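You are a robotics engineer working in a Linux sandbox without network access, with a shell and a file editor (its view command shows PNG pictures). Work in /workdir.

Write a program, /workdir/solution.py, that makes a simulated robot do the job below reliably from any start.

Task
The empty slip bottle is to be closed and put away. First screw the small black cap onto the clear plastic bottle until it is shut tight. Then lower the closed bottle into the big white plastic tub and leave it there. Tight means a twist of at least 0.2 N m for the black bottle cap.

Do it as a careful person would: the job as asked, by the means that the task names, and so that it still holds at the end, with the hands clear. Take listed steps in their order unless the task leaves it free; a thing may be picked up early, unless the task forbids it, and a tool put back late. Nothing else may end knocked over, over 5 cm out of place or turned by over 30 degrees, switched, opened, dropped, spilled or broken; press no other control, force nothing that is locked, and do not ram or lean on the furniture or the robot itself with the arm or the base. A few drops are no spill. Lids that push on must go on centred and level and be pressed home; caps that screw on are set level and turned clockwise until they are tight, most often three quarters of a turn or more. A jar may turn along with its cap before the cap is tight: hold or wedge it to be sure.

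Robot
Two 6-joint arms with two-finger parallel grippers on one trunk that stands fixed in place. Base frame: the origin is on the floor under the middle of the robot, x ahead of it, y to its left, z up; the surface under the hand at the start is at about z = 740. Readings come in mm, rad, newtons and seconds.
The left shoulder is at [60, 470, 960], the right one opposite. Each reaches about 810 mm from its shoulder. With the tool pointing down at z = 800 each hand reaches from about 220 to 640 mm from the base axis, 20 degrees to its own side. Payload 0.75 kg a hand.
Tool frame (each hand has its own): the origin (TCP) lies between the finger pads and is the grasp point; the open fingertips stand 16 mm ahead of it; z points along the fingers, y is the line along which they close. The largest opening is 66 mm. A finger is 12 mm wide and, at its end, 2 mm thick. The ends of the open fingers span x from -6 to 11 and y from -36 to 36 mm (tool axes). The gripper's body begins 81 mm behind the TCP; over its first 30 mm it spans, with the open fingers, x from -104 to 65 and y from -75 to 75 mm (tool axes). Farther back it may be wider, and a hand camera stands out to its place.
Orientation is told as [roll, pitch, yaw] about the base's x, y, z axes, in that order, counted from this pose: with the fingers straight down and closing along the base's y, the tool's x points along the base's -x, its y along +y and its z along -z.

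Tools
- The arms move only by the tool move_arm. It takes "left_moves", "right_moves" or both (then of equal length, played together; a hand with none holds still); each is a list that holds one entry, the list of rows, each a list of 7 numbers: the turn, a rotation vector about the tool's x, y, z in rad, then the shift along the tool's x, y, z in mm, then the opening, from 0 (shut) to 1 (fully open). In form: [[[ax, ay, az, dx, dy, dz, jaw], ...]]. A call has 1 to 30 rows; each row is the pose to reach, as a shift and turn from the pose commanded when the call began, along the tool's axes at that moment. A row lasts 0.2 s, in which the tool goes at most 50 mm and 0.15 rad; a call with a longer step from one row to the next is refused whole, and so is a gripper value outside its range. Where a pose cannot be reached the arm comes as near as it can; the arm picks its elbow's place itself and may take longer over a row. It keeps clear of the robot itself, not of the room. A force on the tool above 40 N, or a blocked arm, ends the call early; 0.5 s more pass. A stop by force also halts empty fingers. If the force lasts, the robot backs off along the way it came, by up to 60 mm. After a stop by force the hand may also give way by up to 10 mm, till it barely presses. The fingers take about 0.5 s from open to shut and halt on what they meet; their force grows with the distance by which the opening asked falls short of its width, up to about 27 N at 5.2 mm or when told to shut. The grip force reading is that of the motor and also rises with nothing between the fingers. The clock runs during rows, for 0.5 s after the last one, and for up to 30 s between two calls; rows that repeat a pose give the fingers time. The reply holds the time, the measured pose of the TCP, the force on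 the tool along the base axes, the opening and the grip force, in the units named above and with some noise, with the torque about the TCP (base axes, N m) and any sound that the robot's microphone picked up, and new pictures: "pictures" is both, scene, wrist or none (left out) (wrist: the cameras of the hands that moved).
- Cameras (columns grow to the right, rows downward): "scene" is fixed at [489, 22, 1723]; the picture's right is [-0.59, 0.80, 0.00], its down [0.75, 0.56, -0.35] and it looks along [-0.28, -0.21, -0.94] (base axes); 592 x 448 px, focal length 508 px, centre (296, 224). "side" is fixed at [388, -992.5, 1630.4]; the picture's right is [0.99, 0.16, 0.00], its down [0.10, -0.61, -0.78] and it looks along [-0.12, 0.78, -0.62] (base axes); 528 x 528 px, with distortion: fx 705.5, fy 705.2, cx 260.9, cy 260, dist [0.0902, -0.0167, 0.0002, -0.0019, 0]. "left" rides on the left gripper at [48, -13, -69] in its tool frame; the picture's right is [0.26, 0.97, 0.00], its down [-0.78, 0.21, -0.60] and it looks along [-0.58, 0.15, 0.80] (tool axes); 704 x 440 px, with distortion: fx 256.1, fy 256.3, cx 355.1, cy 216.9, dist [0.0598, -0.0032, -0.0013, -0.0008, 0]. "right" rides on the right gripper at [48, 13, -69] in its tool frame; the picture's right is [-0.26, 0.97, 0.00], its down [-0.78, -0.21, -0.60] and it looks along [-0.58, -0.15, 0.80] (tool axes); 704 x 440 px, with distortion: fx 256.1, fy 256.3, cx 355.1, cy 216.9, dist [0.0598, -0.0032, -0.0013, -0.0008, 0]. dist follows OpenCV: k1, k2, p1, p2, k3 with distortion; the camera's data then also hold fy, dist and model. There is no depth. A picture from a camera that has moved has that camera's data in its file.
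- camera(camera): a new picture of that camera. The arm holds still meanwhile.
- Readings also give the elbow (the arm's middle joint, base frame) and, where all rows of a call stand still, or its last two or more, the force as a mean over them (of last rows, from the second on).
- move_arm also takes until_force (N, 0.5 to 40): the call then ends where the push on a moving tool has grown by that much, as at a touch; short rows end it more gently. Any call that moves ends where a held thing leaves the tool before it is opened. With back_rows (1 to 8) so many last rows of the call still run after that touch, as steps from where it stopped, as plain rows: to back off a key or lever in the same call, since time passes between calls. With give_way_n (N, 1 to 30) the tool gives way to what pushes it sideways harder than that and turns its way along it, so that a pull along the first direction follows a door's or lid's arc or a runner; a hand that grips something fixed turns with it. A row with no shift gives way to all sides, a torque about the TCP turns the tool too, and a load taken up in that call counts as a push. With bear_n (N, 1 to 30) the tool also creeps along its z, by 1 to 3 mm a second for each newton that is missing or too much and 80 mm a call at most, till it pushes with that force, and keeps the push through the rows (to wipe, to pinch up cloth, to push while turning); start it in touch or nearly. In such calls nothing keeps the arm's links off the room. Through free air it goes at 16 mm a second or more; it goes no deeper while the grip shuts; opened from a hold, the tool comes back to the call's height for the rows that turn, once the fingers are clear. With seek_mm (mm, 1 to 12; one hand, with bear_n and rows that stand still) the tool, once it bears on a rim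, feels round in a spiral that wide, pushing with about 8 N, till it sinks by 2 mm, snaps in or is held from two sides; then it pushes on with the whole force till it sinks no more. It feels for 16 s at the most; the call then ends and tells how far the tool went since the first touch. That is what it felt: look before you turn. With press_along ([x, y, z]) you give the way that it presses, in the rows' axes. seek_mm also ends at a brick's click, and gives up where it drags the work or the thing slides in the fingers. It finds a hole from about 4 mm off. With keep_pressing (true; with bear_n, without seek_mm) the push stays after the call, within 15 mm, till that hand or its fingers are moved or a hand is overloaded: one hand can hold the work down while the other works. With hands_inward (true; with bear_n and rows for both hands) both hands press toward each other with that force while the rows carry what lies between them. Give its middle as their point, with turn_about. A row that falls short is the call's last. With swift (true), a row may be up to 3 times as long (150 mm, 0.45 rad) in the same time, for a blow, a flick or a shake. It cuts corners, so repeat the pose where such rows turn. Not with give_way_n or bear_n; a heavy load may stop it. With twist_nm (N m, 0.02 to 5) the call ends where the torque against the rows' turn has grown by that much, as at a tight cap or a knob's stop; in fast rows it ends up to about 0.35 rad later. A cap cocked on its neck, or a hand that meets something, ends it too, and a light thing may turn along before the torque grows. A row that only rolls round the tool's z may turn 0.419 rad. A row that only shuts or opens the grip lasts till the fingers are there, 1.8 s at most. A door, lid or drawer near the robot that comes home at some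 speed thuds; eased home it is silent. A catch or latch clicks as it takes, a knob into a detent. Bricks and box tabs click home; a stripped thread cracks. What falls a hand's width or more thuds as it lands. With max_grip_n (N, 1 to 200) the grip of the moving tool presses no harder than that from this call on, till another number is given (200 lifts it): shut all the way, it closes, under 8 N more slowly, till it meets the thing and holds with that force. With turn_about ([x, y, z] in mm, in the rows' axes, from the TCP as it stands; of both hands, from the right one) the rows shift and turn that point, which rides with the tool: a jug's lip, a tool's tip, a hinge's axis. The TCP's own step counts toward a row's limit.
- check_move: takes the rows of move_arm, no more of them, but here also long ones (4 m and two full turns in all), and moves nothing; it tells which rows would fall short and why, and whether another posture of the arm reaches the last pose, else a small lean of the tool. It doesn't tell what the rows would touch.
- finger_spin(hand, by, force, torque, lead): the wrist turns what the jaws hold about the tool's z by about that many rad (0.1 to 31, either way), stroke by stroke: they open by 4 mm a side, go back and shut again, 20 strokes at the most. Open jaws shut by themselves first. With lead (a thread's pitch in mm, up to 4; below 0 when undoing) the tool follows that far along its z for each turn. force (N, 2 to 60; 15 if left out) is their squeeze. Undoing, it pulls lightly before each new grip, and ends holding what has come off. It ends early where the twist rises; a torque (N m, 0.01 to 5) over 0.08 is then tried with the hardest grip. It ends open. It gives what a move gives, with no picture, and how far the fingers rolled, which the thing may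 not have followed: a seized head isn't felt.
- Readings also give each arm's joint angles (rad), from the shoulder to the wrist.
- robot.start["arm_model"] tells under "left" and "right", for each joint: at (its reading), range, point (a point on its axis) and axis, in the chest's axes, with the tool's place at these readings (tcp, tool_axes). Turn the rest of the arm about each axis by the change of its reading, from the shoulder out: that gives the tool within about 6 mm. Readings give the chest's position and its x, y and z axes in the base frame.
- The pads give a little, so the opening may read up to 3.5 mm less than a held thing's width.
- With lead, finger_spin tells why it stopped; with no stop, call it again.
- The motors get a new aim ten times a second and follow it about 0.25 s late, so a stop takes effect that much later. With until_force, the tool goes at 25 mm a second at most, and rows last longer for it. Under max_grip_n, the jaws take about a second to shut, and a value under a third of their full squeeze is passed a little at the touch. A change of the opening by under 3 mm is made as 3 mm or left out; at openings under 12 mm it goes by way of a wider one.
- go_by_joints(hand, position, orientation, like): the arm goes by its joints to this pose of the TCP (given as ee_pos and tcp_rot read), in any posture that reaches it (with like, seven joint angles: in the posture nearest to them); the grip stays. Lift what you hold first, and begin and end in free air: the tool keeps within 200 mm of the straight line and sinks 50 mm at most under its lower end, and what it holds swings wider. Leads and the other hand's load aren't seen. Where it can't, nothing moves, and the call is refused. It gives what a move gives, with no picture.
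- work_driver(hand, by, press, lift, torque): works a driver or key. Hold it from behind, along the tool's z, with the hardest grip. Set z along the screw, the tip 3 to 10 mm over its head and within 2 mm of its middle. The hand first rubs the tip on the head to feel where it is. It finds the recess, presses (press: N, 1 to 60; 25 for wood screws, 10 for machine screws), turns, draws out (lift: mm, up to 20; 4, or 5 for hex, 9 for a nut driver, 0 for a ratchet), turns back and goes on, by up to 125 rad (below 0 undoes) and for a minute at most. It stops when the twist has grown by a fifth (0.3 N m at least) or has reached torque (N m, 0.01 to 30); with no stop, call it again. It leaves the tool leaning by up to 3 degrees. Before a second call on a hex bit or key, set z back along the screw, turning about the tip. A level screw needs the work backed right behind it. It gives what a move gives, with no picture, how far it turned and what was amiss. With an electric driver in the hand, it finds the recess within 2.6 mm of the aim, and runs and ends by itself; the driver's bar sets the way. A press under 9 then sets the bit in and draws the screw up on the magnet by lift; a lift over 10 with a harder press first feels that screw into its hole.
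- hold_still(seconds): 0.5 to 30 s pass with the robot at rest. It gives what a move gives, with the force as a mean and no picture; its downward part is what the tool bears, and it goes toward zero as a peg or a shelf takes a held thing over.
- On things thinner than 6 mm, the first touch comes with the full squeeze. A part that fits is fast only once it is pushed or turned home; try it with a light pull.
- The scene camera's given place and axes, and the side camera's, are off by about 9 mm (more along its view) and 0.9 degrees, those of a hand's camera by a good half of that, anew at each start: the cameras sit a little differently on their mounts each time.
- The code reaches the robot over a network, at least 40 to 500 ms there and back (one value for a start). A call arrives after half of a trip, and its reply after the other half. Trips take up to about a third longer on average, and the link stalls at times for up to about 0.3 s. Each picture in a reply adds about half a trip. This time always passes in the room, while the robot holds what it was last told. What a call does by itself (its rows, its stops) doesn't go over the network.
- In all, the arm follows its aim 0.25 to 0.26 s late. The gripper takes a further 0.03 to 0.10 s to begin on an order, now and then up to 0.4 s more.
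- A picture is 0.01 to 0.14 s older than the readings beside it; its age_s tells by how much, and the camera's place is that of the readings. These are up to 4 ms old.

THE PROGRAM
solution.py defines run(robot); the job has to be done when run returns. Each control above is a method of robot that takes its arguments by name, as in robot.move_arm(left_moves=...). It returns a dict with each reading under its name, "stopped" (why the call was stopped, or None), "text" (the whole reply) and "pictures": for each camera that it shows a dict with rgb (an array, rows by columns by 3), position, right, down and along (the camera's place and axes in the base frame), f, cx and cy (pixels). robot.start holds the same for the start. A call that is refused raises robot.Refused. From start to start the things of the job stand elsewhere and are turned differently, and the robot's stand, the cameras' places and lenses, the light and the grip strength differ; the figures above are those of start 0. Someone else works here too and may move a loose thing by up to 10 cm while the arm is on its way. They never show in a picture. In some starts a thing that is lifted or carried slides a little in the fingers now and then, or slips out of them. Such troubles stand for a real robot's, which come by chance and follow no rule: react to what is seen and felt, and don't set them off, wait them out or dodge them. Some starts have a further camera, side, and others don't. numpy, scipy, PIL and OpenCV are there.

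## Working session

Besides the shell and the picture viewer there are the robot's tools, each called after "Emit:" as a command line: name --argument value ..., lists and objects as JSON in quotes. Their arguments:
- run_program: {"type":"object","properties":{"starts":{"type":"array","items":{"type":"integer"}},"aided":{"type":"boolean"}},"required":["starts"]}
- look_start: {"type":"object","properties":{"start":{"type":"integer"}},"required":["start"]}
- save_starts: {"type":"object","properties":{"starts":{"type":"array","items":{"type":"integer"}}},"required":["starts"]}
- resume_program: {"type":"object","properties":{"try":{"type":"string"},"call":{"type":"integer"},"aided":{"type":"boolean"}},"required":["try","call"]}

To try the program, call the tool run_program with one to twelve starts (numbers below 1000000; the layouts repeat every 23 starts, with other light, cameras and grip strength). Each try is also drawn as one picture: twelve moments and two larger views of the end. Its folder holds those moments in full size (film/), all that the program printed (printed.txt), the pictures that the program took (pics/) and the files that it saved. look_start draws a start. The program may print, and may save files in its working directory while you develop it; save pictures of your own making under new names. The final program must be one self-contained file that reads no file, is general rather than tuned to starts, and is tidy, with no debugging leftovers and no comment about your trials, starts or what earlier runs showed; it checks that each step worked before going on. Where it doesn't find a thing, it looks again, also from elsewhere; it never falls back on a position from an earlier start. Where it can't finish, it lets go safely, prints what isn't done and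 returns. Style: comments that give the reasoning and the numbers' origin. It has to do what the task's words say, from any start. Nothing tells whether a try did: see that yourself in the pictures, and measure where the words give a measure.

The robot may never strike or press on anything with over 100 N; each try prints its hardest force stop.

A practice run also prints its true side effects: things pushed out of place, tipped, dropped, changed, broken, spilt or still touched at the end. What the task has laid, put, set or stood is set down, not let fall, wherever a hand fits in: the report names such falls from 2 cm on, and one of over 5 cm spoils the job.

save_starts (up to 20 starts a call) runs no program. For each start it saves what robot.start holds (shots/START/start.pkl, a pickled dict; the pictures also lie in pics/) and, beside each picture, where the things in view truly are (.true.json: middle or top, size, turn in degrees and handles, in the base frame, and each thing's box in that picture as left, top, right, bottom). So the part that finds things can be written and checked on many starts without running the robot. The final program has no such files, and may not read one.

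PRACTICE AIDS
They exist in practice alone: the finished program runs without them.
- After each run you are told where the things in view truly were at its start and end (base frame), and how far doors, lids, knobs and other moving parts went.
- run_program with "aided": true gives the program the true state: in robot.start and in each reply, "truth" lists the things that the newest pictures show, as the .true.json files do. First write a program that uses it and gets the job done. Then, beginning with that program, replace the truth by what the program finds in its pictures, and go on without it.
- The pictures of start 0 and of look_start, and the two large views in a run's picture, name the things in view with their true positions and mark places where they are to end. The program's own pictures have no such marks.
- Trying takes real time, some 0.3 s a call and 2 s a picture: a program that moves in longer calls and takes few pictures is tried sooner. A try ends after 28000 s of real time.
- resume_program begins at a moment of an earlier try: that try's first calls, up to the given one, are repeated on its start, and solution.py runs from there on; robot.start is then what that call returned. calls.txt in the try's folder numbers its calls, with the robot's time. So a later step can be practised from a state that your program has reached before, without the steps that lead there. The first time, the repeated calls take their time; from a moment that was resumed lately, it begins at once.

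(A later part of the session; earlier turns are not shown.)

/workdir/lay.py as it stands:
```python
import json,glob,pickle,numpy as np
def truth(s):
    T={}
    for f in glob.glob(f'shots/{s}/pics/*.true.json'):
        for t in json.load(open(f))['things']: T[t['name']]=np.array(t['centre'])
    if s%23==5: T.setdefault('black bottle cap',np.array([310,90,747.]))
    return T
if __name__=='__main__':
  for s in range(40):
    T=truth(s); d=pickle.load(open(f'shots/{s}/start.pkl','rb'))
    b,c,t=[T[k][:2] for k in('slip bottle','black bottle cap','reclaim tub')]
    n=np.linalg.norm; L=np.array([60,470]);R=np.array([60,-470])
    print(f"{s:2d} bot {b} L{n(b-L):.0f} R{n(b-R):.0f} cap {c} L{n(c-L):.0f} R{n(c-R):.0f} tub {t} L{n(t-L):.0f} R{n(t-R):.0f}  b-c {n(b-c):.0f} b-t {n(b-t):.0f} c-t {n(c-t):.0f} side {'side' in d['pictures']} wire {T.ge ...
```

```bash
cd /workdir && cat src/e_job.py && cat wrap.py dev.py build.py t1.py
```

```text
# ---------------------------------------------------------------------------------------
# The job.
# ---------------------------------------------------------------------------------------

NAMES = {CAP: "cap", BOTTLE: "bottle", CLOSED: "bottle", TUB: "tub"}
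TABLE_LOW, TABLE_HIGH = (200, -450), (660, 340)   # all that the hands can get at
# Where the left and the right hand look from, in turn; from the first they wait aside.
ASIDE = {"left": (270, 400, 1080), "right": (270, -430, 1080)}
OUTLOOKS = [{"left": (285, 130, 1060), "right": (285, -170, 1060)},
            {"left": (330, 330, 1030), "right": (330, -370, 1030)},
            {"left": (390, 170, 1020), "right": (390, -210, 1020)},
            {"left": (210, 200, 1080), "right": (210, -240, 1080)}]
CLEAR_Z = 955.0    # a TCP at this height passes 60 mm over all three things
LOW_LIFT = 14.0    # what is put aside is lifted just clear of the table
LEAST_SCORE = 0.45   # true outlines score 0.6 to 0.95 from close by, bare table under 0.4
CAP_SEATED = 122.0   # the cap's lower edge over the bottle's foot, as the thread takes it
CAP_HOME = CLOSED_H - CAP_H
# The table holds the bottle with about 0.015 N m for each N. The arm stops by itself at a
# reading of 40 N, and friction makes up a good part of that.
RUN_FORCE, TIGHTEN_FORCES = 12.0, (21.0, 25.0)
# 0.2 N m is asked for. The mean of three readings is good to 0.02 N m.
SURE_TWIST, LEAST_TWIST = 0.30, 0.24


class Job:
    """What is known of the things, and the steps that work on them."""

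    def __init__(self, robot):
        self.robot = robot
        self.left, self.right = self.arms = [Arm(robot, name) for name in ("left", "right")]
        self.cameras = [name for name in ("scene", "side") if name in robot.start["pictures"]]
        self.bottle = BOTTLE    # becomes CLOSED once the cap sits on it
        self.places = {}        # shape: foot
        self.doubts = []        # shapes and places at which a close look showed nothing
        self.views = []
        self.surveys = 0
        self.load = None        # arm, shape, its pose in the tool frame, where it came from
        self.free_twists = []   # twist readings with the thread running free
        self.twist = 0.0        # the greatest twist that the thread has been given
        self.stowed = False

    def others(self, shape):
        return {other: foot for other, foot in self.places.items() if other is not shape}

    # Looking ------------------------------------------------------------------------------

    def survey(self):
        """Find the things in the pictures of all cameras, from more places if need be."""
        wanted = [self.bottle, TUB] + [CAP] * (self.bottle is BOTTLE)
        votes = {shape: [] for shape in wanted}
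        self.views = []
        for _ in OUTLOOKS:
            outlook = OUTLOOKS[self.surveys % len(OUTLOOKS)]
            self.surveys += 1
            for arm in self.arms:
                self.travel(arm, np.array(outlook[arm.name], float), DOWNWARD)
            views = [View(self.robot.camera(camera=name)["pictures"][name]) for name in self.cameras]
            tilts = [0.02] * len(views) + [0.06] * len(self.arms)   # the cameras' errors
            views += [arm.look() for arm in self.arms]
            self.views += views
            for shape in wanted:
                votes[shape] += [view.search(shape, TABLE_LOW, TABLE_HIGH, tilt=tilt)
                                 for view, tilt in zip(views, tilts)]
            self.places = {shape: self.agree(shape, votes[shape]) for shape in wanted}
            missing = [NAMES[shape] for shape in wanted if self.places[shape] is None]
            if not missing:
                return
        self.places = {shape: foot for shape, foot in self.places.items() if foot is not None}
        raise Setback(f"the {' and the '.join(missing)} cannot be seen")

    def agree(self, shape, votes):
        """The place on which the views agree, to within their errors of about 40 mm."""
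        def support(centre):
            backers = [max((s for s in found if flat(s.foot - centre) < 55),
                           key=Sighting.merit, default=Sighting(centre, UP)) for found in votes]
            weights = np.array([max(s.merit() - 0.35, 1e-6) for s in backers])
            place = on_table(weights @ [s.foot for s in backers] / weights.sum())
            doubts = sum(doubted is shape and flat(place - foot) < 45 for doubted, foot in self.doubts)
            return weights.sum() * 0.6 ** doubts, weights.sum(), place

        ranked = sorted((support(s.foot) for found in votes for s in found), key=lambda r: -r[0])
        return ranked[0][2] if ranked and ranked[0][1] > 0.45 else None

    def spot(self, arm, view, shape, spread, tilt):
        """A standing thing, which should be within spread of where it was last seen."""
        place = self.places[shape]
        if spread > 20:
            found = view.search(shape, place[:2] - spread, place[:2] + spread, place[2], tilt=tilt)
        else:
            found = [view.fit(shape, Sighting(place, UP), shift=(8, 8, 8), tilt=tilt)]
        if not (found and found[0].score > LEAST_SCORE and found[0].share > 0.25
                and angle(found[0].axis, UP) < 0.2):
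            return None
        thing = arm.level(view, found[0])
        if flat(thing.foot - place) > 1.5 * spread or abs(thing.foot[2] - TABLE_Z) > 30:
            return None
        self.places[shape] = thing.foot
        return thing

    def expect(self, arm, view, shape, spread, tilt=0.06):
        thing = self.spot(arm, view, shape, spread, tilt)
        if thing is None:
            self.doubts += [(shape, self.places[shape])] * (spread > 20)
            raise Setback(f"the {NAMES[shape]} is not where it was seen before")
        return thing

    def check_load(self, view):
        """Measure how the held thing sits in the fingers; it may have slid."""
        arm, shape, held, origin = self.load
        found = view.fit(shape, arm.outward(held), shift=(4, 4, 4), tilt=0.04)
        if found.score < LEAST_SCORE:
            found = view.fit(shape, arm.outward(held), shift=(10, 10, 10), tilt=0.25, reach=30)
        if found.score < LEAST_SCORE:
            raise Setback(f"the {NAMES[shape]} has shifted in the fingers")
        self.load = arm, shape, arm.inward(found), origin
        view.cover_thing(CAP, Sighting(found.at(shape.height - CAP_H), found.axis))
        return found

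    # Taking and putting -------------------------------------------------------------------

    def travel(self, arm, tcp, axes, roll=0.0):
        """Go over all things to a pose whose roll is about as given."""
        if arm.tcp[2] < CLEAR_Z - 40:
            arm.move(np.r_[arm.tcp[:2], CLEAR_Z - 25], pace=25)
        if abs(arm.rolled() - roll) > 1.5:   # the shortest turn might cross the joint's stop
            arm.roll(arm.rolled() - roll)
        if np.linalg.norm(tcp - arm.tcp) > 10 or angle(axes[:, 0], arm.axes[:, 0]) > 0.15:
            arm.move(tcp, axes)

    def step_aside(self, arm):
        place = np.array(ASIDE[arm.name], float)
        self.travel(arm, place, arm.facing(place))

    def reach_for(self, arm, shape, lean=0.0, roll=0.0):
        """Bring the open fingers round a thing, looking again after each step toward it."""
        self.step_aside(self.right if arm is self.left else self.left)
        axes = arm.facing(self.places[shape], lean, roll)

        def aim(back):
            return grip_tcp(shape, self.places[shape], axes) - back * axes[:, 2]

        backs = [HOVER, 28, 0]
        if shape is CAP:   # first over the top of the bottle, which may stand next to it
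            backs = [(CLEAR_Z - 25 - aim(0)[2]) / np.cos(lean), 90, 32, 0]
        self.travel(arm, aim(backs[0]), axes, roll)
        for step, back in enumerate(backs + [0, 0]):
            if step:
                arm.move(aim(back), axes, pace=20 if back else 8, touching=not back)
            view, spread = arm.look(), 12 if step else 45
            # The flat cap tells the upright badly; the bottle does if it is in view.
            levelled = shape is CAP and self.spot(arm, view, BOTTLE, 45, 0.06)
            thing = self.expect(arm, view, shape, spread, 0.01 if levelled else 0.03 if step else 0.06)
            if clearance(aim(0), axes, self.others(shape)) < 6:
                raise Setback(f"something stands too near the {NAMES[shape]}")
            miss = axes.T @ (aim(0) - arm.tcp)
            if not back and flat(miss) < 2 and abs(miss[2]) < 2.5:
                break
        if np.linalg.norm(miss) > 5:
            raise Setback(f"the hand did not get round the {NAMES[shape]}")
        return thing

    def close_on(self, arm, shape):
        """Shut the fingers; the pads give by up to 3.5 mm."""
        arm.grip(0)
        width = 2 * (NECK_R if shape is BOTTLE else RADIUS[CAP])
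        if not width - 5 < arm.width < width + 4:
            raise Setback(f"the fingers shut to {arm.width:.0f} mm, not on the {NAMES[shape]}")

    def take(self, arm, shape, lean=0.0, roll=0.0):
        """Grip a thing, lift it clear of the table and see that it came along."""
        thing = self.reach_for(arm, shape, lean, roll)
        held = arm.inward(thing)
        self.close_on(arm, shape)
        self.load = arm, shape, held, thing.foot
        arm.move(arm.tcp + LOW_LIFT * UP, pace=6)
        if self.check_load(arm.look()).foot[2] < thing.foot[2] + 4:
            raise Setback(f"the {NAMES[shape]} did not come up with the hand")

    def holding_pose(self, foot):
        """The hand's pose that has the held thing upright with its foot here."""
        arm, _, held, _ = self.load
        axes = arm.facing(foot, roll=arm.rolled())
        axes = swing(axes @ held.axis, UP) @ axes
        return foot - axes @ held.foot, axes

    def set_down(self, foot):
        """Lower the held thing till it stands, let go and draw back. Returns its place."""
        arm, shape, held, _ = self.load
        if not arm.sink(*self.holding_pose(foot)):
            raise Setback(f"the {NAMES[shape]} found nothing to stand on")
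        arm.bear(0)
        self.places[shape] = arm.outward(held).foot
        self.load = None
        arm.grip(OPEN)
        arm.move(arm.tcp - 45 * arm.axes[:, 2], pace=15)

    def put_aside(self, shape, drawback):
        """Move a thing over the table to the place with the least drawback."""
        arm, lean, place = shift_plan(self.arms, shape, on_table(self.places[shape]),
                                      self.others(shape), self.views, drawback)
        self.take(arm, shape, lean)
        place = np.r_[place[:2], self.load[3][2]]
        arm.move(*self.holding_pose(place + LOW_LIFT * UP), pace=14)
        self.load = *self.load[:3], place
        self.check_load(arm.look())
        self.set_down(place)
        self.expect(arm, arm.look(), shape, 15)

    # Closing ------------------------------------------------------------------------------

    def spare_reach(self, shape, foot, rise):
        """How much farther out the upright left hand could still work on a thing."""
        axes = self.left.facing(foot)
        return EASY_STRETCH - self.left.stretch(grip_tcp(shape, foot + rise * UP, axes), axes)

    def stow_drawback(self, place):
        plan = stow_plan(self.arms, place, on_table(self.places[TUB]))
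        return 250 + flat(place - self.places[TUB]) if plan is None else 150 * plan[0]

    def arrange(self):
        """Have cap and bottle where the upright left hand gets at them, and not too close."""
        def apart(shape, place, other):
            # 130 mm leave the hand's rail, 75 mm to a side, 20 mm from the bottle.
            return 20 * max(0, 130 - flat(place - self.places[other])) if other in self.places else 0

        def for_cap(place):
            return 20 * max(0, 20 - self.spare_reach(CAP, place, 165)) + apart(CAP, place, BOTTLE)

        def for_bottle(place):
            return (20 * max(0, 15 - self.spare_reach(self.bottle, place, HOVER))
                    + apart(self.bottle, place, CAP) + self.stow_drawback(place))

        for _ in range(4):
            loose = CAP in self.places
            if loose and self.spare_reach(CAP, self.places[CAP], 165) < 0:
                self.put_aside(CAP, for_cap)
            elif (self.spare_reach(self.bottle, self.places[self.bottle], HOVER) < 0
                  or loose and cap_roll(self.left, self.places[CAP], self.others(CAP))[1] < 18):
                self.put_aside(self.bottle, for_bottle)
            else:
                return
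        raise Setback("cap and bottle could not be brought within reach")

    def set_cap(self):
        """Pick up the cap and lower it onto the neck, with the wrist wound up for a full turn."""
        arm = self.left
        self.take(arm, CAP, roll=cap_roll(arm, self.places[CAP], self.others(CAP))[0])
        axes = arm.facing(self.places[BOTTLE], roll=ROLL_LIMIT)

        def aim(gap):
            return self.places[BOTTLE] + (BOTTLE_H + gap) * UP - axes @ self.load[2].foot

        def measure(spread):
            view = arm.look()
            self.check_load(view)
            bottle = self.expect(arm, view, BOTTLE, spread, 0.06 if spread > 20 else 0.03)
            return arm.outward(self.load[2]).foot - bottle.at(BOTTLE_H)

        self.travel(arm, aim(45), axes, ROLL_LIMIT)
        measure(45)
        for _ in range(6):
            held = self.load[2]
            if angle(held.axis, -UP) > 0.12 or flat(held.foot) > 5 or held.foot[2] > 28:
                raise Setback("the cap sits askew in the fingers")
            # Coming from above each time keeps the joints' friction the same way round.
            for gap in (24, 14, 5):
                arm.move(aim(gap), axes, pace=8)
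                offset = measure(12)
            if flat(offset) > 1.3:
                continue
            arm.sink(aim(CAP_SEATED - BOTTLE_H), axes, beyond=5, steps=1)
            arm.bear(RUN_FORCE)
            if measure(12)[2] < (CAP_SEATED - BOTTLE_H) / 2:
                self.load, self.bottle = None, CLOSED
                self.places = {CLOSED: self.places[BOTTLE], TUB: self.places[TUB]}
                return
            arm.move(arm.tcp + 12 * UP, pace=5, touching=True)
        raise Setback("the cap did not go down over the neck")

    def let_go(self, arm):
        arm.bear(0)
        arm.grip(OPEN)

    def run_down(self):
        """One quick stroke of the wrist; the thread needs about 340 degrees to its seat."""
        arm = self.left
        while arm.rolled() > 0.1 - ROLL_LIMIT:
            arm.roll(min(0.6, arm.rolled() + ROLL_LIMIT), pace=0.3)
            self.free_twists.append(arm.twist)
        self.let_go(arm)
        arm.move(arm.tcp + 30 * UP, pace=15)

    def cap_height(self, view):
        """How high the cap's lower edge is on the bottle, and how far the cap is tilted."""
        place = self.places[CLOSED]
        cap = view.fit(CAP, Sighting(place + CAP_HOME * UP, UP), shift=(4, 4, 5), tilt=0.05)
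< truncated lines 297-308 >
...nd of the free thread
        for _ in range(4):
            self.reach_for(arm, CLOSED, roll=ROLL_LIMIT)
            self.close_on(arm, CLOSED)
            height, twists = arm.tcp[2], []
            # Fingers that slid 10 mm down would rub on the bottle and spoil the measurement.
            while arm.rolled() > 0.2 - ROLL_LIMIT and arm.tcp[2] > height - 7:
                if len(twists) % 7 == 0:
                    arm.bear(TIGHTEN_FORCES[len(twists) >= 14])
                arm.roll(0.2, pace=0.1)
                twists.append(arm.twist - idle)
                self.twist = max(self.twist, sum(twists[-3:]) / 3)
                if self.twist > SURE_TWIST:
                    break
            self.let_go(arm)
            height, tilt = self.cap_height(arm.look())
            print(f"twist {self.twist:.2f} N m, cap at {height:.1f} mm, tilt {np.degrees(tilt):.1f}")
            arm.move(arm.tcp + 30 * UP, pace=15)
            if self.twist > SURE_TWIST:
                return
        if self.twist < LEAST_TWIST:
            raise Setback("the cap did not get tight")

    # Putting away -------------------------------------------------------------------------

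    def stow(self):
        """Lift the bottle by its cap and stand it in the middle of the tub."""
        for _ in range(3):
            plan = stow_plan(self.arms, self.places[CLOSED], on_table(self.places[TUB]))
            if plan:
                break
            self.put_aside(CLOSED, self.stow_drawback)
        else:
            raise Setback("no hand reaches both the bottle and the tub")
        lean, arm = plan
        self.take(arm, CLOSED, lean)
        arm.move(*self.holding_pose(self.load[3] + OVER_RIM * UP), pace=25)
        for step, rise in enumerate((OVER_RIM, OVER_RIM - 15, 80, 25)):
            arm.move(*self.holding_pose(self.places[TUB] + rise * UP), pace=20)
            view = arm.look()
            self.check_load(view)
            self.expect(arm, view, TUB, 15 if step else 60, 0.03)
        self.set_down(self.places[TUB] + TUB_FLOOR * UP)
        self.stowed = True
        self.expect(arm, arm.look(), CLOSED, 15)

    # The whole ----------------------------------------------------------------------------

    def recover(self):
        """Put back what a hand still holds, open the fingers and draw back."""
        if self.load and self.load[0].width > 25:
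            arm, shape, _, origin = self.load
            here = arm.outward(self.load[2]).foot
            if flat(here - origin) > 15:
                for place in (here, origin):
                    arm.move(*self.holding_pose(np.r_[place[:2], origin[2] + OVER_RIM]), pace=20)
            arm.move(*self.holding_pose(origin + LOW_LIFT * UP), pace=20)
            self.set_down(origin)
        self.load = None
        for arm in self.arms:
            if arm.jaw < 1:
                self.let_go(arm)

    def work(self):
        self.survey()
        if self.twist < LEAST_TWIST:
            self.arrange()
            if self.bottle is BOTTLE:
                self.set_cap()
                self.run_down()
            self.tighten()
        self.stow()


def run(robot):
    job = Job(robot)
    for _ in range(8):
        try:
            job.recover()
            if not job.stowed:
                job.work()
            break
        except (Setback, robot.Refused) as why:
            print(f"Setback: {why}")
    for arm in job.arms:
        job.step_aside(arm)
import sys,time; sys.path.insert(0,'/workdir')
import dev
from dev import *
dev.KEEP=('command','leads','skew','lens','jaw')
SN={CAP:'CAP',BOTTLE:'BOT',CLOSED:'CLO',TUB:'TUB'}
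_run=run; FITS=[]
def trace(r):
    def wrapm(cls,name,after):
        f=getattr(cls,name)
        def g(self,*a,**k):
            try: out=f(self,*a,**k)
            except Exception as e:
                if cls is Job: print(f'  !! {name}: {e!r}'[:200])
                raise
            after(self,out,*a,**k); return out
        setattr(cls,name,g)
    n=lambda: r.base+len(r.log)
    def tl(arm,t): 
        i=arm.inward(t); return f'tool {i.foot} tilt {np.degrees(np.cross(-UP,i.axis))[:2]} s{t.score:.2f}/{t.share:.2f}'
    def spot(job,out,arm,view,shape,*a,**k):
        print(f'  [{n()}] {arm.name[0]} spot {SN[shape]}',(f'{out.foot} {tl(arm,out)} skew {np.degrees(rotvec(arm.skew))[:2]}' if out else None),f'tcp {arm.tcp}',rel(r))
    wrapm(Job,'spot',spot)
    wrapm(Job,'check_load',lambda job,out,view: print(f'  [{n()}] load {SN[job.load[1]]} {tl(job.load[0],out)} w{job.load[0].width}'))
    wrapm(Job,'survey',lambda job,out: print(f'[{n()}] survey',{SN[k]:v[:2].round().tolist() for k,v in job.places.items()},[(k.split()[-1],t['centre'][:2]) for k,t in r.truth.items() if k.split()[-1] in('bottle','cap','tub')]))
    wrapm(Arm,'calibrate',lambda a,out,v: print(f'  cal {a.name[0]} {a.lens[0]} {a.lens[2]:.2f}'))
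    wrapm(Arm,'roll',lambda a,out,by,pace=.4: a.jaw==0 and by>0 and print(f'  [{n()}] roll {a.rolled():.2f} T {a.twist:.2f} F {a.force} tcp {a.tcp} w{a.width}',rel(r)))
    wrapm(Arm,'bear',lambda a,out,f: print(f'  [{n()}] bear {f} F {a.force} tcp {a.tcp} leads {(a.leads*1e3).round().tolist()}'))
    wrapm(Arm,'sink',lambda a,out,tcp,*x,**k: print(f'  [{n()}] sink {out} miss {a.tcp-tcp} F {a.force}'))
    wrapm(Arm,'grip',lambda a,out,w: print(f'  [{n()}] grip {a.name[0]} {w} -> {a.width} {r.last[a.name+"_grip_force"]}N'))
    for name in('put_aside','take','set_cap','run_down','tighten','stow','set_down','reach_for'):
        def deco(name):
            f=getattr(Job,name)
            def g(self,*a,**k):
                print(f'[{n()}] t={r.last["clock"]} {name}',[SN.get(x,getattr(x,'name',None)) if isinstance(x,(Shape,Arm)) else np.round(x,2).tolist() for x in a if not callable(x)],k)
                return f(self,*a,**k)
            setattr(Job,name,g)
        deco(name)
    f0=View.fit
    def fit(self,shape,guess,*a,**k):
        out=f0(self,shape,guess,*a,**k); FITS.append((n(),SN[shape],self.eye.copy(),self.axes.copy(),out.foot,out.axis,out.score,out.share)); return out
    View.fit=fit
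    i0=Job.__init__
    def init(self,robot): i0(self,robot); r.arms=self.arms; r.job=self
    Job.__init__=init
def run(robot):
    r=Spy(robot,0); trace(r); t=time.process_time()
    try: _run(r)
    finally:
        r.save(); pickle.dump(FITS,open('fits.pkl','wb'))
        snd=[(i+1,e[2]['sound']) for i,e in enumerate(r.log) if e[0]!='camera' and e[2].get('sound')]
        print('END cpu',round(time.process_time()-t),'sounds',snd[:6]); print('.\n'*40 if 0 else '',end='')
import pickle, copy, numpy as np
np.set_printoptions(linewidth=200,suppress=True,precision=1)
KEEP=('command','leads','camera_shift','camera_twist','jaw')
class Spy:
    """logs every call"""
    def __init__(s,robot,verbose=True): s._r=robot; s.start=robot.start; s.Refused=robot.Refused; s.log=[]; s.truth={}; s.last=robot.start; s.verbose=verbose; s.see(robot.start); s.arms=[]; s.states=[]; s.base=0
    def see(s,rep):
        for t in rep.get('truth',[]): s.truth[t['name']]=t
    def T(s,n):
        for k,t in s.truth.items():
            if k.endswith(n): return np.array(t['centre'])
    def tt(s):
        return ' '.join(f"{k.split()[-1]}{t['centre']} y{t['yaw']:.0f} t{t['tilt']}" for k,t in s.truth.items() if k in('slip bottle','black bottle cap'))
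    def state(s): return {a.name:{k:copy.deepcopy(getattr(a,k)) for k in KEEP} for a in s.arms}
    def restore(s,run,call):
        base,st=pickle.load(open(f'/workdir/runs/{run}/states.pkl','rb')); s.base=call
        for a in s.arms:
            for k,v in st[call-base][a.name].items(): setattr(a,k,v)
    def __getattr__(s,n):
        f=getattr(s._r,n)
        def g(**kw):
            s.states.append(s.state())
            rep=f(**kw); s.see(rep)
            if 'clock' in rep: s.last=rep
            s.log.append((n,kw,dict(s.last,**rep)))
            if s.verbose and 'clock' in rep:
                h=kw.get('hand') or ('left' if 'left_moves' in kw else 'right')
                o={k:v for k,v in kw.items() if k not in('left_moves','right_moves','pictures','hand')}
                print(f" [{s.base+len(s.log)}] {rep['clock']} {h[0]} {rep[h+'_ee_pos']} F{rep[h+'_ft_force']} Tz{rep[h+'_torque'][2]} w{rep[h+'_gripper_width']} q7 {rep[h+'_joint angles'][6]} {o or ''} {(rep['stopped'] or '')[:90]} {rep.get('sound','')}"+(' '+rel(s) if s.verbose==2 else ''))
            return rep
        return g
    def save(s):
        pickle.dump((s.start,s.log),open('log.pkl','wb')); pickle.dump((s.base,s.states+[s.state()]),open('states.pkl','wb'))
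def extra(rep):
    return [l for l in rep['text'].split('\n') if not any(l.startswith(p) for p in('left_','right_','chest','clock'))]
def rel(r):
    if 'slip bottle' not in r.truth or 'black bottle cap' not in r.truth: return ''
    b=r.truth['slip bottle']; c=r.truth['black bottle cap']
    return f"rel {(c['yaw']-b['yaw']+180)%360-180:.0f} bot {b['centre']} y{b['yaw']:.0f} t{b['tilt']} cap {c['centre']} t{c['tilt']}"
def rep_(n,f,a): 
    UP=np.array([0,0,1.])
    print(n,f.foot,'tilt',np.degrees(np.cross(UP,f.axis))[:2],f'{f.score:.2f} {f.share:.2f}','in tool',a.axes.T@(f.foot-a.tcp),np.degrees(a.axes.T@np.cross(-a.axes[:,2],f.axis))[:2])
def jt(a):
    p,_,piv,h=a.forward(a.joints)
    return np.c_[np.cross(h,p-piv)/1000,h]@np.r_[a.force,a.torque]
import glob,sys
parts=[open(f).read().strip('\n') for f in sorted(glob.glob('/workdir/src/*.py'))]
txt='\n\n\n'.join(parts)+'\n'
open('/workdir/core.py','w').write(txt)
if len(sys.argv)>1:
    extra='' if sys.argv[1]=='final' else '\n\n'+open(sys.argv[1]).read()
    open('/workdir/solution.py','w').write(txt+extra)
from core import *
import pickle,time,sys
from lay import truth
from multiprocessing import Pool
np.set_printoptions(linewidth=200,suppress=True,precision=0)
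cv2.setNumThreads(1)
class Fake:
    def __init__(s,d): s.start=d
    def move_arm(s,**k): return dict(s.start,stopped=None)
    def camera(s,camera): return s.start
def one(s):
    d=pickle.load(open(f'shots/{s}/start.pkl','rb')); T=truth(s); job=Job(Fake(d)); out=f'{s:2d}'
    views=[View(d['pictures'][n]) for n in('scene','side')]+[a.look() for a in job.arms]
    votes={sh:[v.search(sh,TABLE_LOW,TABLE_HIGH,tilt=t) for v,t in zip(views,(.02,.02,.06,.06))] for sh in(BOTTLE,CAP,TUB)}
    for use in ([0,1,2,3],[0,2,3]):
        for n,sh in(('slip bottle',BOTTLE),('black bottle cap',CAP),('reclaim tub',TUB)):
            V=[votes[sh][i] for i in use]; p=job.agree(sh,V)
            sup=lambda c: sum(max([x.merit()-.35 for x in f if flat(x.foot-c)<55]+[0]) for f in V)
            bad=max([sup(x.foot) for f in V for x in f if flat(x.foot-T[n])>80]+[0])
            out+=f' | {n[-3:]} e{flat(p-T[n]) if p is not None else -1:3.0f} {sup(T[n]):.2f}/{bad:.2f}'
        out+='  ||'
    job.places={sh:on_table(T[n]) for n,sh in(('slip bottle',BOTTLE),('black bottle cap',CAP),('reclaim tub',TUB))}; job.views=views
    def pa(shape,drawback):
        nonlocal out
        t=time.process_time(); arm,lean,place=shift_plan(job.arms,shape,job.places[shape],job.others(shape),job.views,drawback)
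        out+=f'\n       aside {NAMES[shape]} {job.places[shape][:2]}->{place[:2]} {arm.name} lean {np.degrees(lean):.0f} ({time.process_time()-t:.1f}s)'; job.places[shape]=place
    job.put_aside=pa
    try:
        job.arrange(); out+=' roll %.1f room %.0f'%cap_roll(job.left,job.places[CAP],job.others(CAP))
        job.places={CLOSED:job.places[BOTTLE],TUB:job.places[TUB]}
        if not stow_plan(job.arms,job.places[CLOSED],job.places[TUB]): pa(CLOSED,job.stow_drawback)
        l,a=stow_plan(job.arms,job.places[CLOSED],job.places[TUB]); out+=f' stow {a.name} {np.degrees(l):.0f}'
    except Exception as e: out+=repr(e)
    return out
if __name__=='__main__':
    t=time.time()
    with Pool(2) as p:
        for o in p.imap(one,range(23)): print(o)
    print(time.time()-t)
```

```bash
cd /workdir && sed -n 288,325p src/e_job.py; python3 lay.py 2>/dev/null | head -30; cat viz.py rv.py
```

```text
            arm.roll(min(0.6, arm.rolled() + ROLL_LIMIT), pace=0.3)
            self.free_twists.append(arm.twist)
        self.let_go(arm)
        arm.move(arm.tcp + 30 * UP, pace=15)

    def cap_height(self, view):
        """How high the cap's lower edge is on the bottle, and how far the cap is tilted."""
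        place = self.places[CLOSED]
        cap = view.fit(CAP, Sighting(place + CAP_HOME * UP, UP), shift=(4, 4, 5), tilt=0.05)
        view.cover_thing(CAP, cap)
        body = view.fit(BOTTLE, Sighting(place, UP), shift=(4, 4, 5), tilt=0.03)
        return (cap.foot - body.foot) @ body.axis, angle(cap.axis, body.axis)

    def tighten(self):
        """Turn in short steps, pressing down, till the twist is well over what is asked.

        The thread keeps the greatest twist it has had, so it does no harm if the bottle
        slips round on the table; that is also what keeps the thread from being stripped.
        """
        arm = self.left
        idle = np.median(self.free_twists)   # friction of the wrist and of the free thread
        for _ in range(4):
            self.reach_for(arm, CLOSED, roll=ROLL_LIMIT)
            self.close_on(arm, CLOSED)
            height, twists = arm.tcp[2], []
            # Fingers that slid 10 mm down would rub on the bottle and spoil the measurement.
            while arm.rolled() > 0.2 - ROLL_LIMIT and arm.tcp[2] > height - 7:
                if len(twists) % 7 == 0:
                    arm.bear(TIGHTEN_FORCES[len(twists) >= 14])
                arm.roll(0.2, pace=0.1)
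                twists.append(arm.twist - idle)
                self.twist = max(self.twist, sum(twists[-3:]) / 3)
                if self.twist > SURE_TWIST:
                    break
            self.let_go(arm)
            height, tilt = self.cap_height(arm.look())
            print(f"twist {self.twist:.2f} N m, cap at {height:.1f} mm, tilt {np.degrees(tilt):.1f}")
            arm.move(arm.tcp + 30 * UP, pace=15)
 0 bot [438.  55.] L561 R647 cap [360. 140.] L446 R680 tub [ 302. -250.] L760 R327  b-c 115 b-t 334 c-t 394 side True wire [473. 259.]
 1 bot [284.  92.] L439 R605 cap [360. 140.] L446 R680 tub [ 326. -181.] L703 R393  b-c 90 b-t 276 c-t 323 side True wire [473. 259.]
 2 bot [494. 180.] L522 R782 cap [360. 190.] L410 R725 tub [ 394. -125.] L682 R480  b-c 134 b-t 321 c-t 317 side True wire [473. 309.]
 3 bot [443. -17.] L620 R593 cap [360. 140.] L446 R680 tub [ 407. -242.] L792 R415  b-c 178 b-t 228 c-t 385 side True wire [473. 259.]
 4 bot [384.  29.] L547 R595 cap [360. 140.] L446 R680 tub [ 405. -182.] L738 R449  b-c 114 b-t 212 c-t 325 side True wire [473. 259.]
 5 bot [258. -48.] L555 R466 cap [310.  90.] L455 R613 tub [ 291. -311.] L814 R280  b-c 147 b-t 265 c-t 401 side True wire [423. 209.]
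 6 bot [354. -43.] L591 R518 cap [360. 140.] L446 R680 tub [ 531. -218.] L834 R534  b-c 183 b-t 249 c-t 397 side True wire [473. 259.]
 7 bot [350. -14.] L564 R540 cap [360.  90.] L484 R635 tub [ 523. -326.] L921 R485  b-c 104 b-t 357 c-t 447 side True wire [473. 209.]
 8 bot [391. -11.] L584 R566 cap [410.  90.] L517 R660 tub [ 410. -251.] L801 R413  b-c 103 b-t 241 c-t 341 side True wire [523. 209.]
 9 bot [285.  96.] L436 R609 cap [360. 140.] L446 R680 tub [ 414. -137.] L703 R486  b-c 87 b-t 266 c-t 282 side True wire [473. 259.]
10 bot [484.  96.] L565 R707 cap [360. 190.] L410 R725 tub [ 491. -126.] L736 R551  b-c 156 b-t 222 c-t 342 side True wire [473. 309.]
11 bot [288.   7.] L516 R529 cap [360. 140.] L446 R680 tub [ 453. -212.] L787 R470  b-c 151 b-t 274 c-t 364 side True wire [473. 259.]
12 bot [498. -19.] L656 R629 cap [410. 140.] L481 R703 tub [ 463. -208.] L789 R481  b-c 182 b-t 192 c-t 352 side True wire [523. 259.]
13 bot [400. 170.] L453 R725 cap [310. 190.] L375 R706 tub [276. -25.] L540 R495  b-c 92 b-t 231 c-t 218 side True wire [423. 309.]
14 bot [266. 109.] L416 R615 cap [310. 190.] L375 R706 tub [ 419. -183.] L745 R460  b-c 92 b-t 330 c-t 389 side True wire [423. 309.]
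15 bot [414. -69.] L645 R535 cap [410.  90.] L517 R660 tub [ 362. -314.] L840 R340  b-c 159 b-t 250 c-t 407 side True wire [523. 209.]
16 bot [352. -24.] L574 R533 cap [360. 140.] L446 R680 tub [ 524. -160.] L782 R558  b-c 164 b-t 219 c-t 342 side True wire [473. 259.]
17 bot [425. -44.] L630 R561 cap [310.  90.] L455 R613 tub [ 486. -288.] L870 R463  b-c 177 b-t 252 c-t 417 side True wire [423. 209.]
18 bot [304.  11.] L520 R539 cap [360. 140.] L446 R680 tub [ 320. -218.] L735 R362  b-c 141 b-t 230 c-t 360 side True wire [473. 259.]
19 bot [494. 100.] L570 R716 cap [360. 190.] L410 R725 tub [ 303. -110.] L629 R434  b-c 161 b-t 284 c-t 305 side True wire [0, 0]
20 bot [321.  29.] L512 R563 cap [360. 140.] L446 R680 tub [ 370. -149.] L692 R446  b-c 118 b-t 185 c-t 289 side True wire [473. 259.]
21 bot [440. 135.] L507 R714 cap [310. 190.] L375 R706 tub [ 448. -145.] L727 R506  b-c 141 b-t 280 c-t 362 side True wire [423. 309.]
22 bot [265.  40.] L476 R550 cap [360. 140.] L446 R680 tub [ 444. -191.] L764 R475  b-c 138 b-t 292 c-t 341 side True wire [473. 259.]
23 bot [438.  55.] L561 R647 cap [360. 140.] L446 R680 tub [ 302. -250.] L760 R327  b-c 115 b-t 334 c-t 394 side True wire [473. 259.]
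24 bot [284.  92.] L439 R605 cap [360. 140.] L446 R680 tub [ 326. -181.] L703 R393  b-c 90 b-t 276 c-t 323 side True wire [473. 259.]
25 bot [494. 180.] L522 R782 cap [360. 190.] L410 R725 tub [ 394. -125.] L682 R480  b-c 134 b-t 321 c-t 317 side True wire [473. 309.]
26 bot [443. -17.] L620 R593 cap [360. 140.] L446 R680 tub [ 407. -242.] L792 R415  b-c 178 b-t 228 c-t 385 side True wire [473. 259.]
27 bot [384.  29.] L547 R595 cap [360. 140.] L446 R680 tub [ 405. -182.] L738 R449  b-c 114 b-t 212 c-t 325 side True wire [473. 259.]
28 bot [258. -48.] L555 R466 cap [310.  90.] L455 R613 tub [ 291. -311.] L814 R280  b-c 147 b-t 265 c-t 401 side True wire [423. 209.]
29 bot [354. -43.] L591 R518 cap [360. 140.] L446 R680 tub [ 531. -218.] L834 R534  b-c 183 b-t 249 c-t 397 side True wire [473. 259.]
from core import *
def overlay(v,items,S=2,box=None,pad=25):
    im=(255*(v.rgb[:,:,::-1]/255.)**0.7).astype(np.uint8); im[v.free==0]=im[v.free==0]//2+np.array([50,0,0],np.uint8)
    P=[v.project(sh.outline(s.foot,s.axis,v.eye,np.linalg.norm(s.foot-v.eye)/v.focal[0]*3)[0]) for sh,s in items]
    if box is None:
        A=np.vstack(P); box=(max(0,int(A[:,0].min())-pad),max(0,int(A[:,1].min())-pad),int(A[:,0].max())+pad,int(A[:,1].max())+pad)
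    x0,y0,x1,y1=box; cr=cv2.resize(im[y0:y1,x0:x1],None,fx=S,fy=S,interpolation=cv2.INTER_CUBIC)
    for p,col in zip(P,[(0,255,0),(0,0,255),(255,255,0),(255,0,255)]*3):
        for u,w in p: cv2.circle(cr,(int((u-x0+.5)*S),int((w-y0+.5)*S)),1,col,-1)
    return cr
def sheet(ims,cols,name='v/t.png',labels=None):
    H=max(i.shape[0] for i in ims);W=max(i.shape[1] for i in ims); rows=(len(ims)+cols-1)//cols; M=np.zeros((rows*H,cols*W,3),np.uint8)
    for k,i in enumerate(ims):
        M[k//cols*H:k//cols*H+i.shape[0],k%cols*W:k%cols*W+i.shape[1]]=i
        if labels: cv2.putText(M,str(labels[k]),(k%cols*W+4,k//cols*H+16),0,0.5,(0,255,255),1)
    cv2.imwrite('/workdir/'+name,M)
"""replay views of a run: V(run) -> list of (call index, View mounted, reply, tcp, axes)"""
from core import *
import pickle
def pose(rep,h): return np.array(rep[h+'_ee_pos'],float), Rotation.from_euler('xyz',rep[h+'_tcp_rot']).as_matrix()@DOWNWARD, rep[h+'_gripper_width']
def views(run,mount=True):
    start,log=pickle.load(open(f'/workdir/runs/{run}/log.pkl','rb')); base,st=pickle.load(open(f'/workdir/runs/{run}/states.pkl','rb'))
    out=[]
    for i,(n,kw,rep) in enumerate(log):
        if n=='camera':
            h=kw['camera']; v=View(rep['pictures'][h]); v.rep=rep; v.call=base+i+1; v.name=h; v.pic=rep['pictures'][h]
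            v.truth={t['name'].split()[-1]:t for t in rep.get('truth',[])}
            if h in('left','right'):
                v.tcp,v.tool,v.width=pose(rep,h); s=st[i+1][h]
                if mount: v.mount(v.tcp,v.tool,v.width,s['camera_shift'],s['camera_twist'])
            out.append(v)
    return out
```

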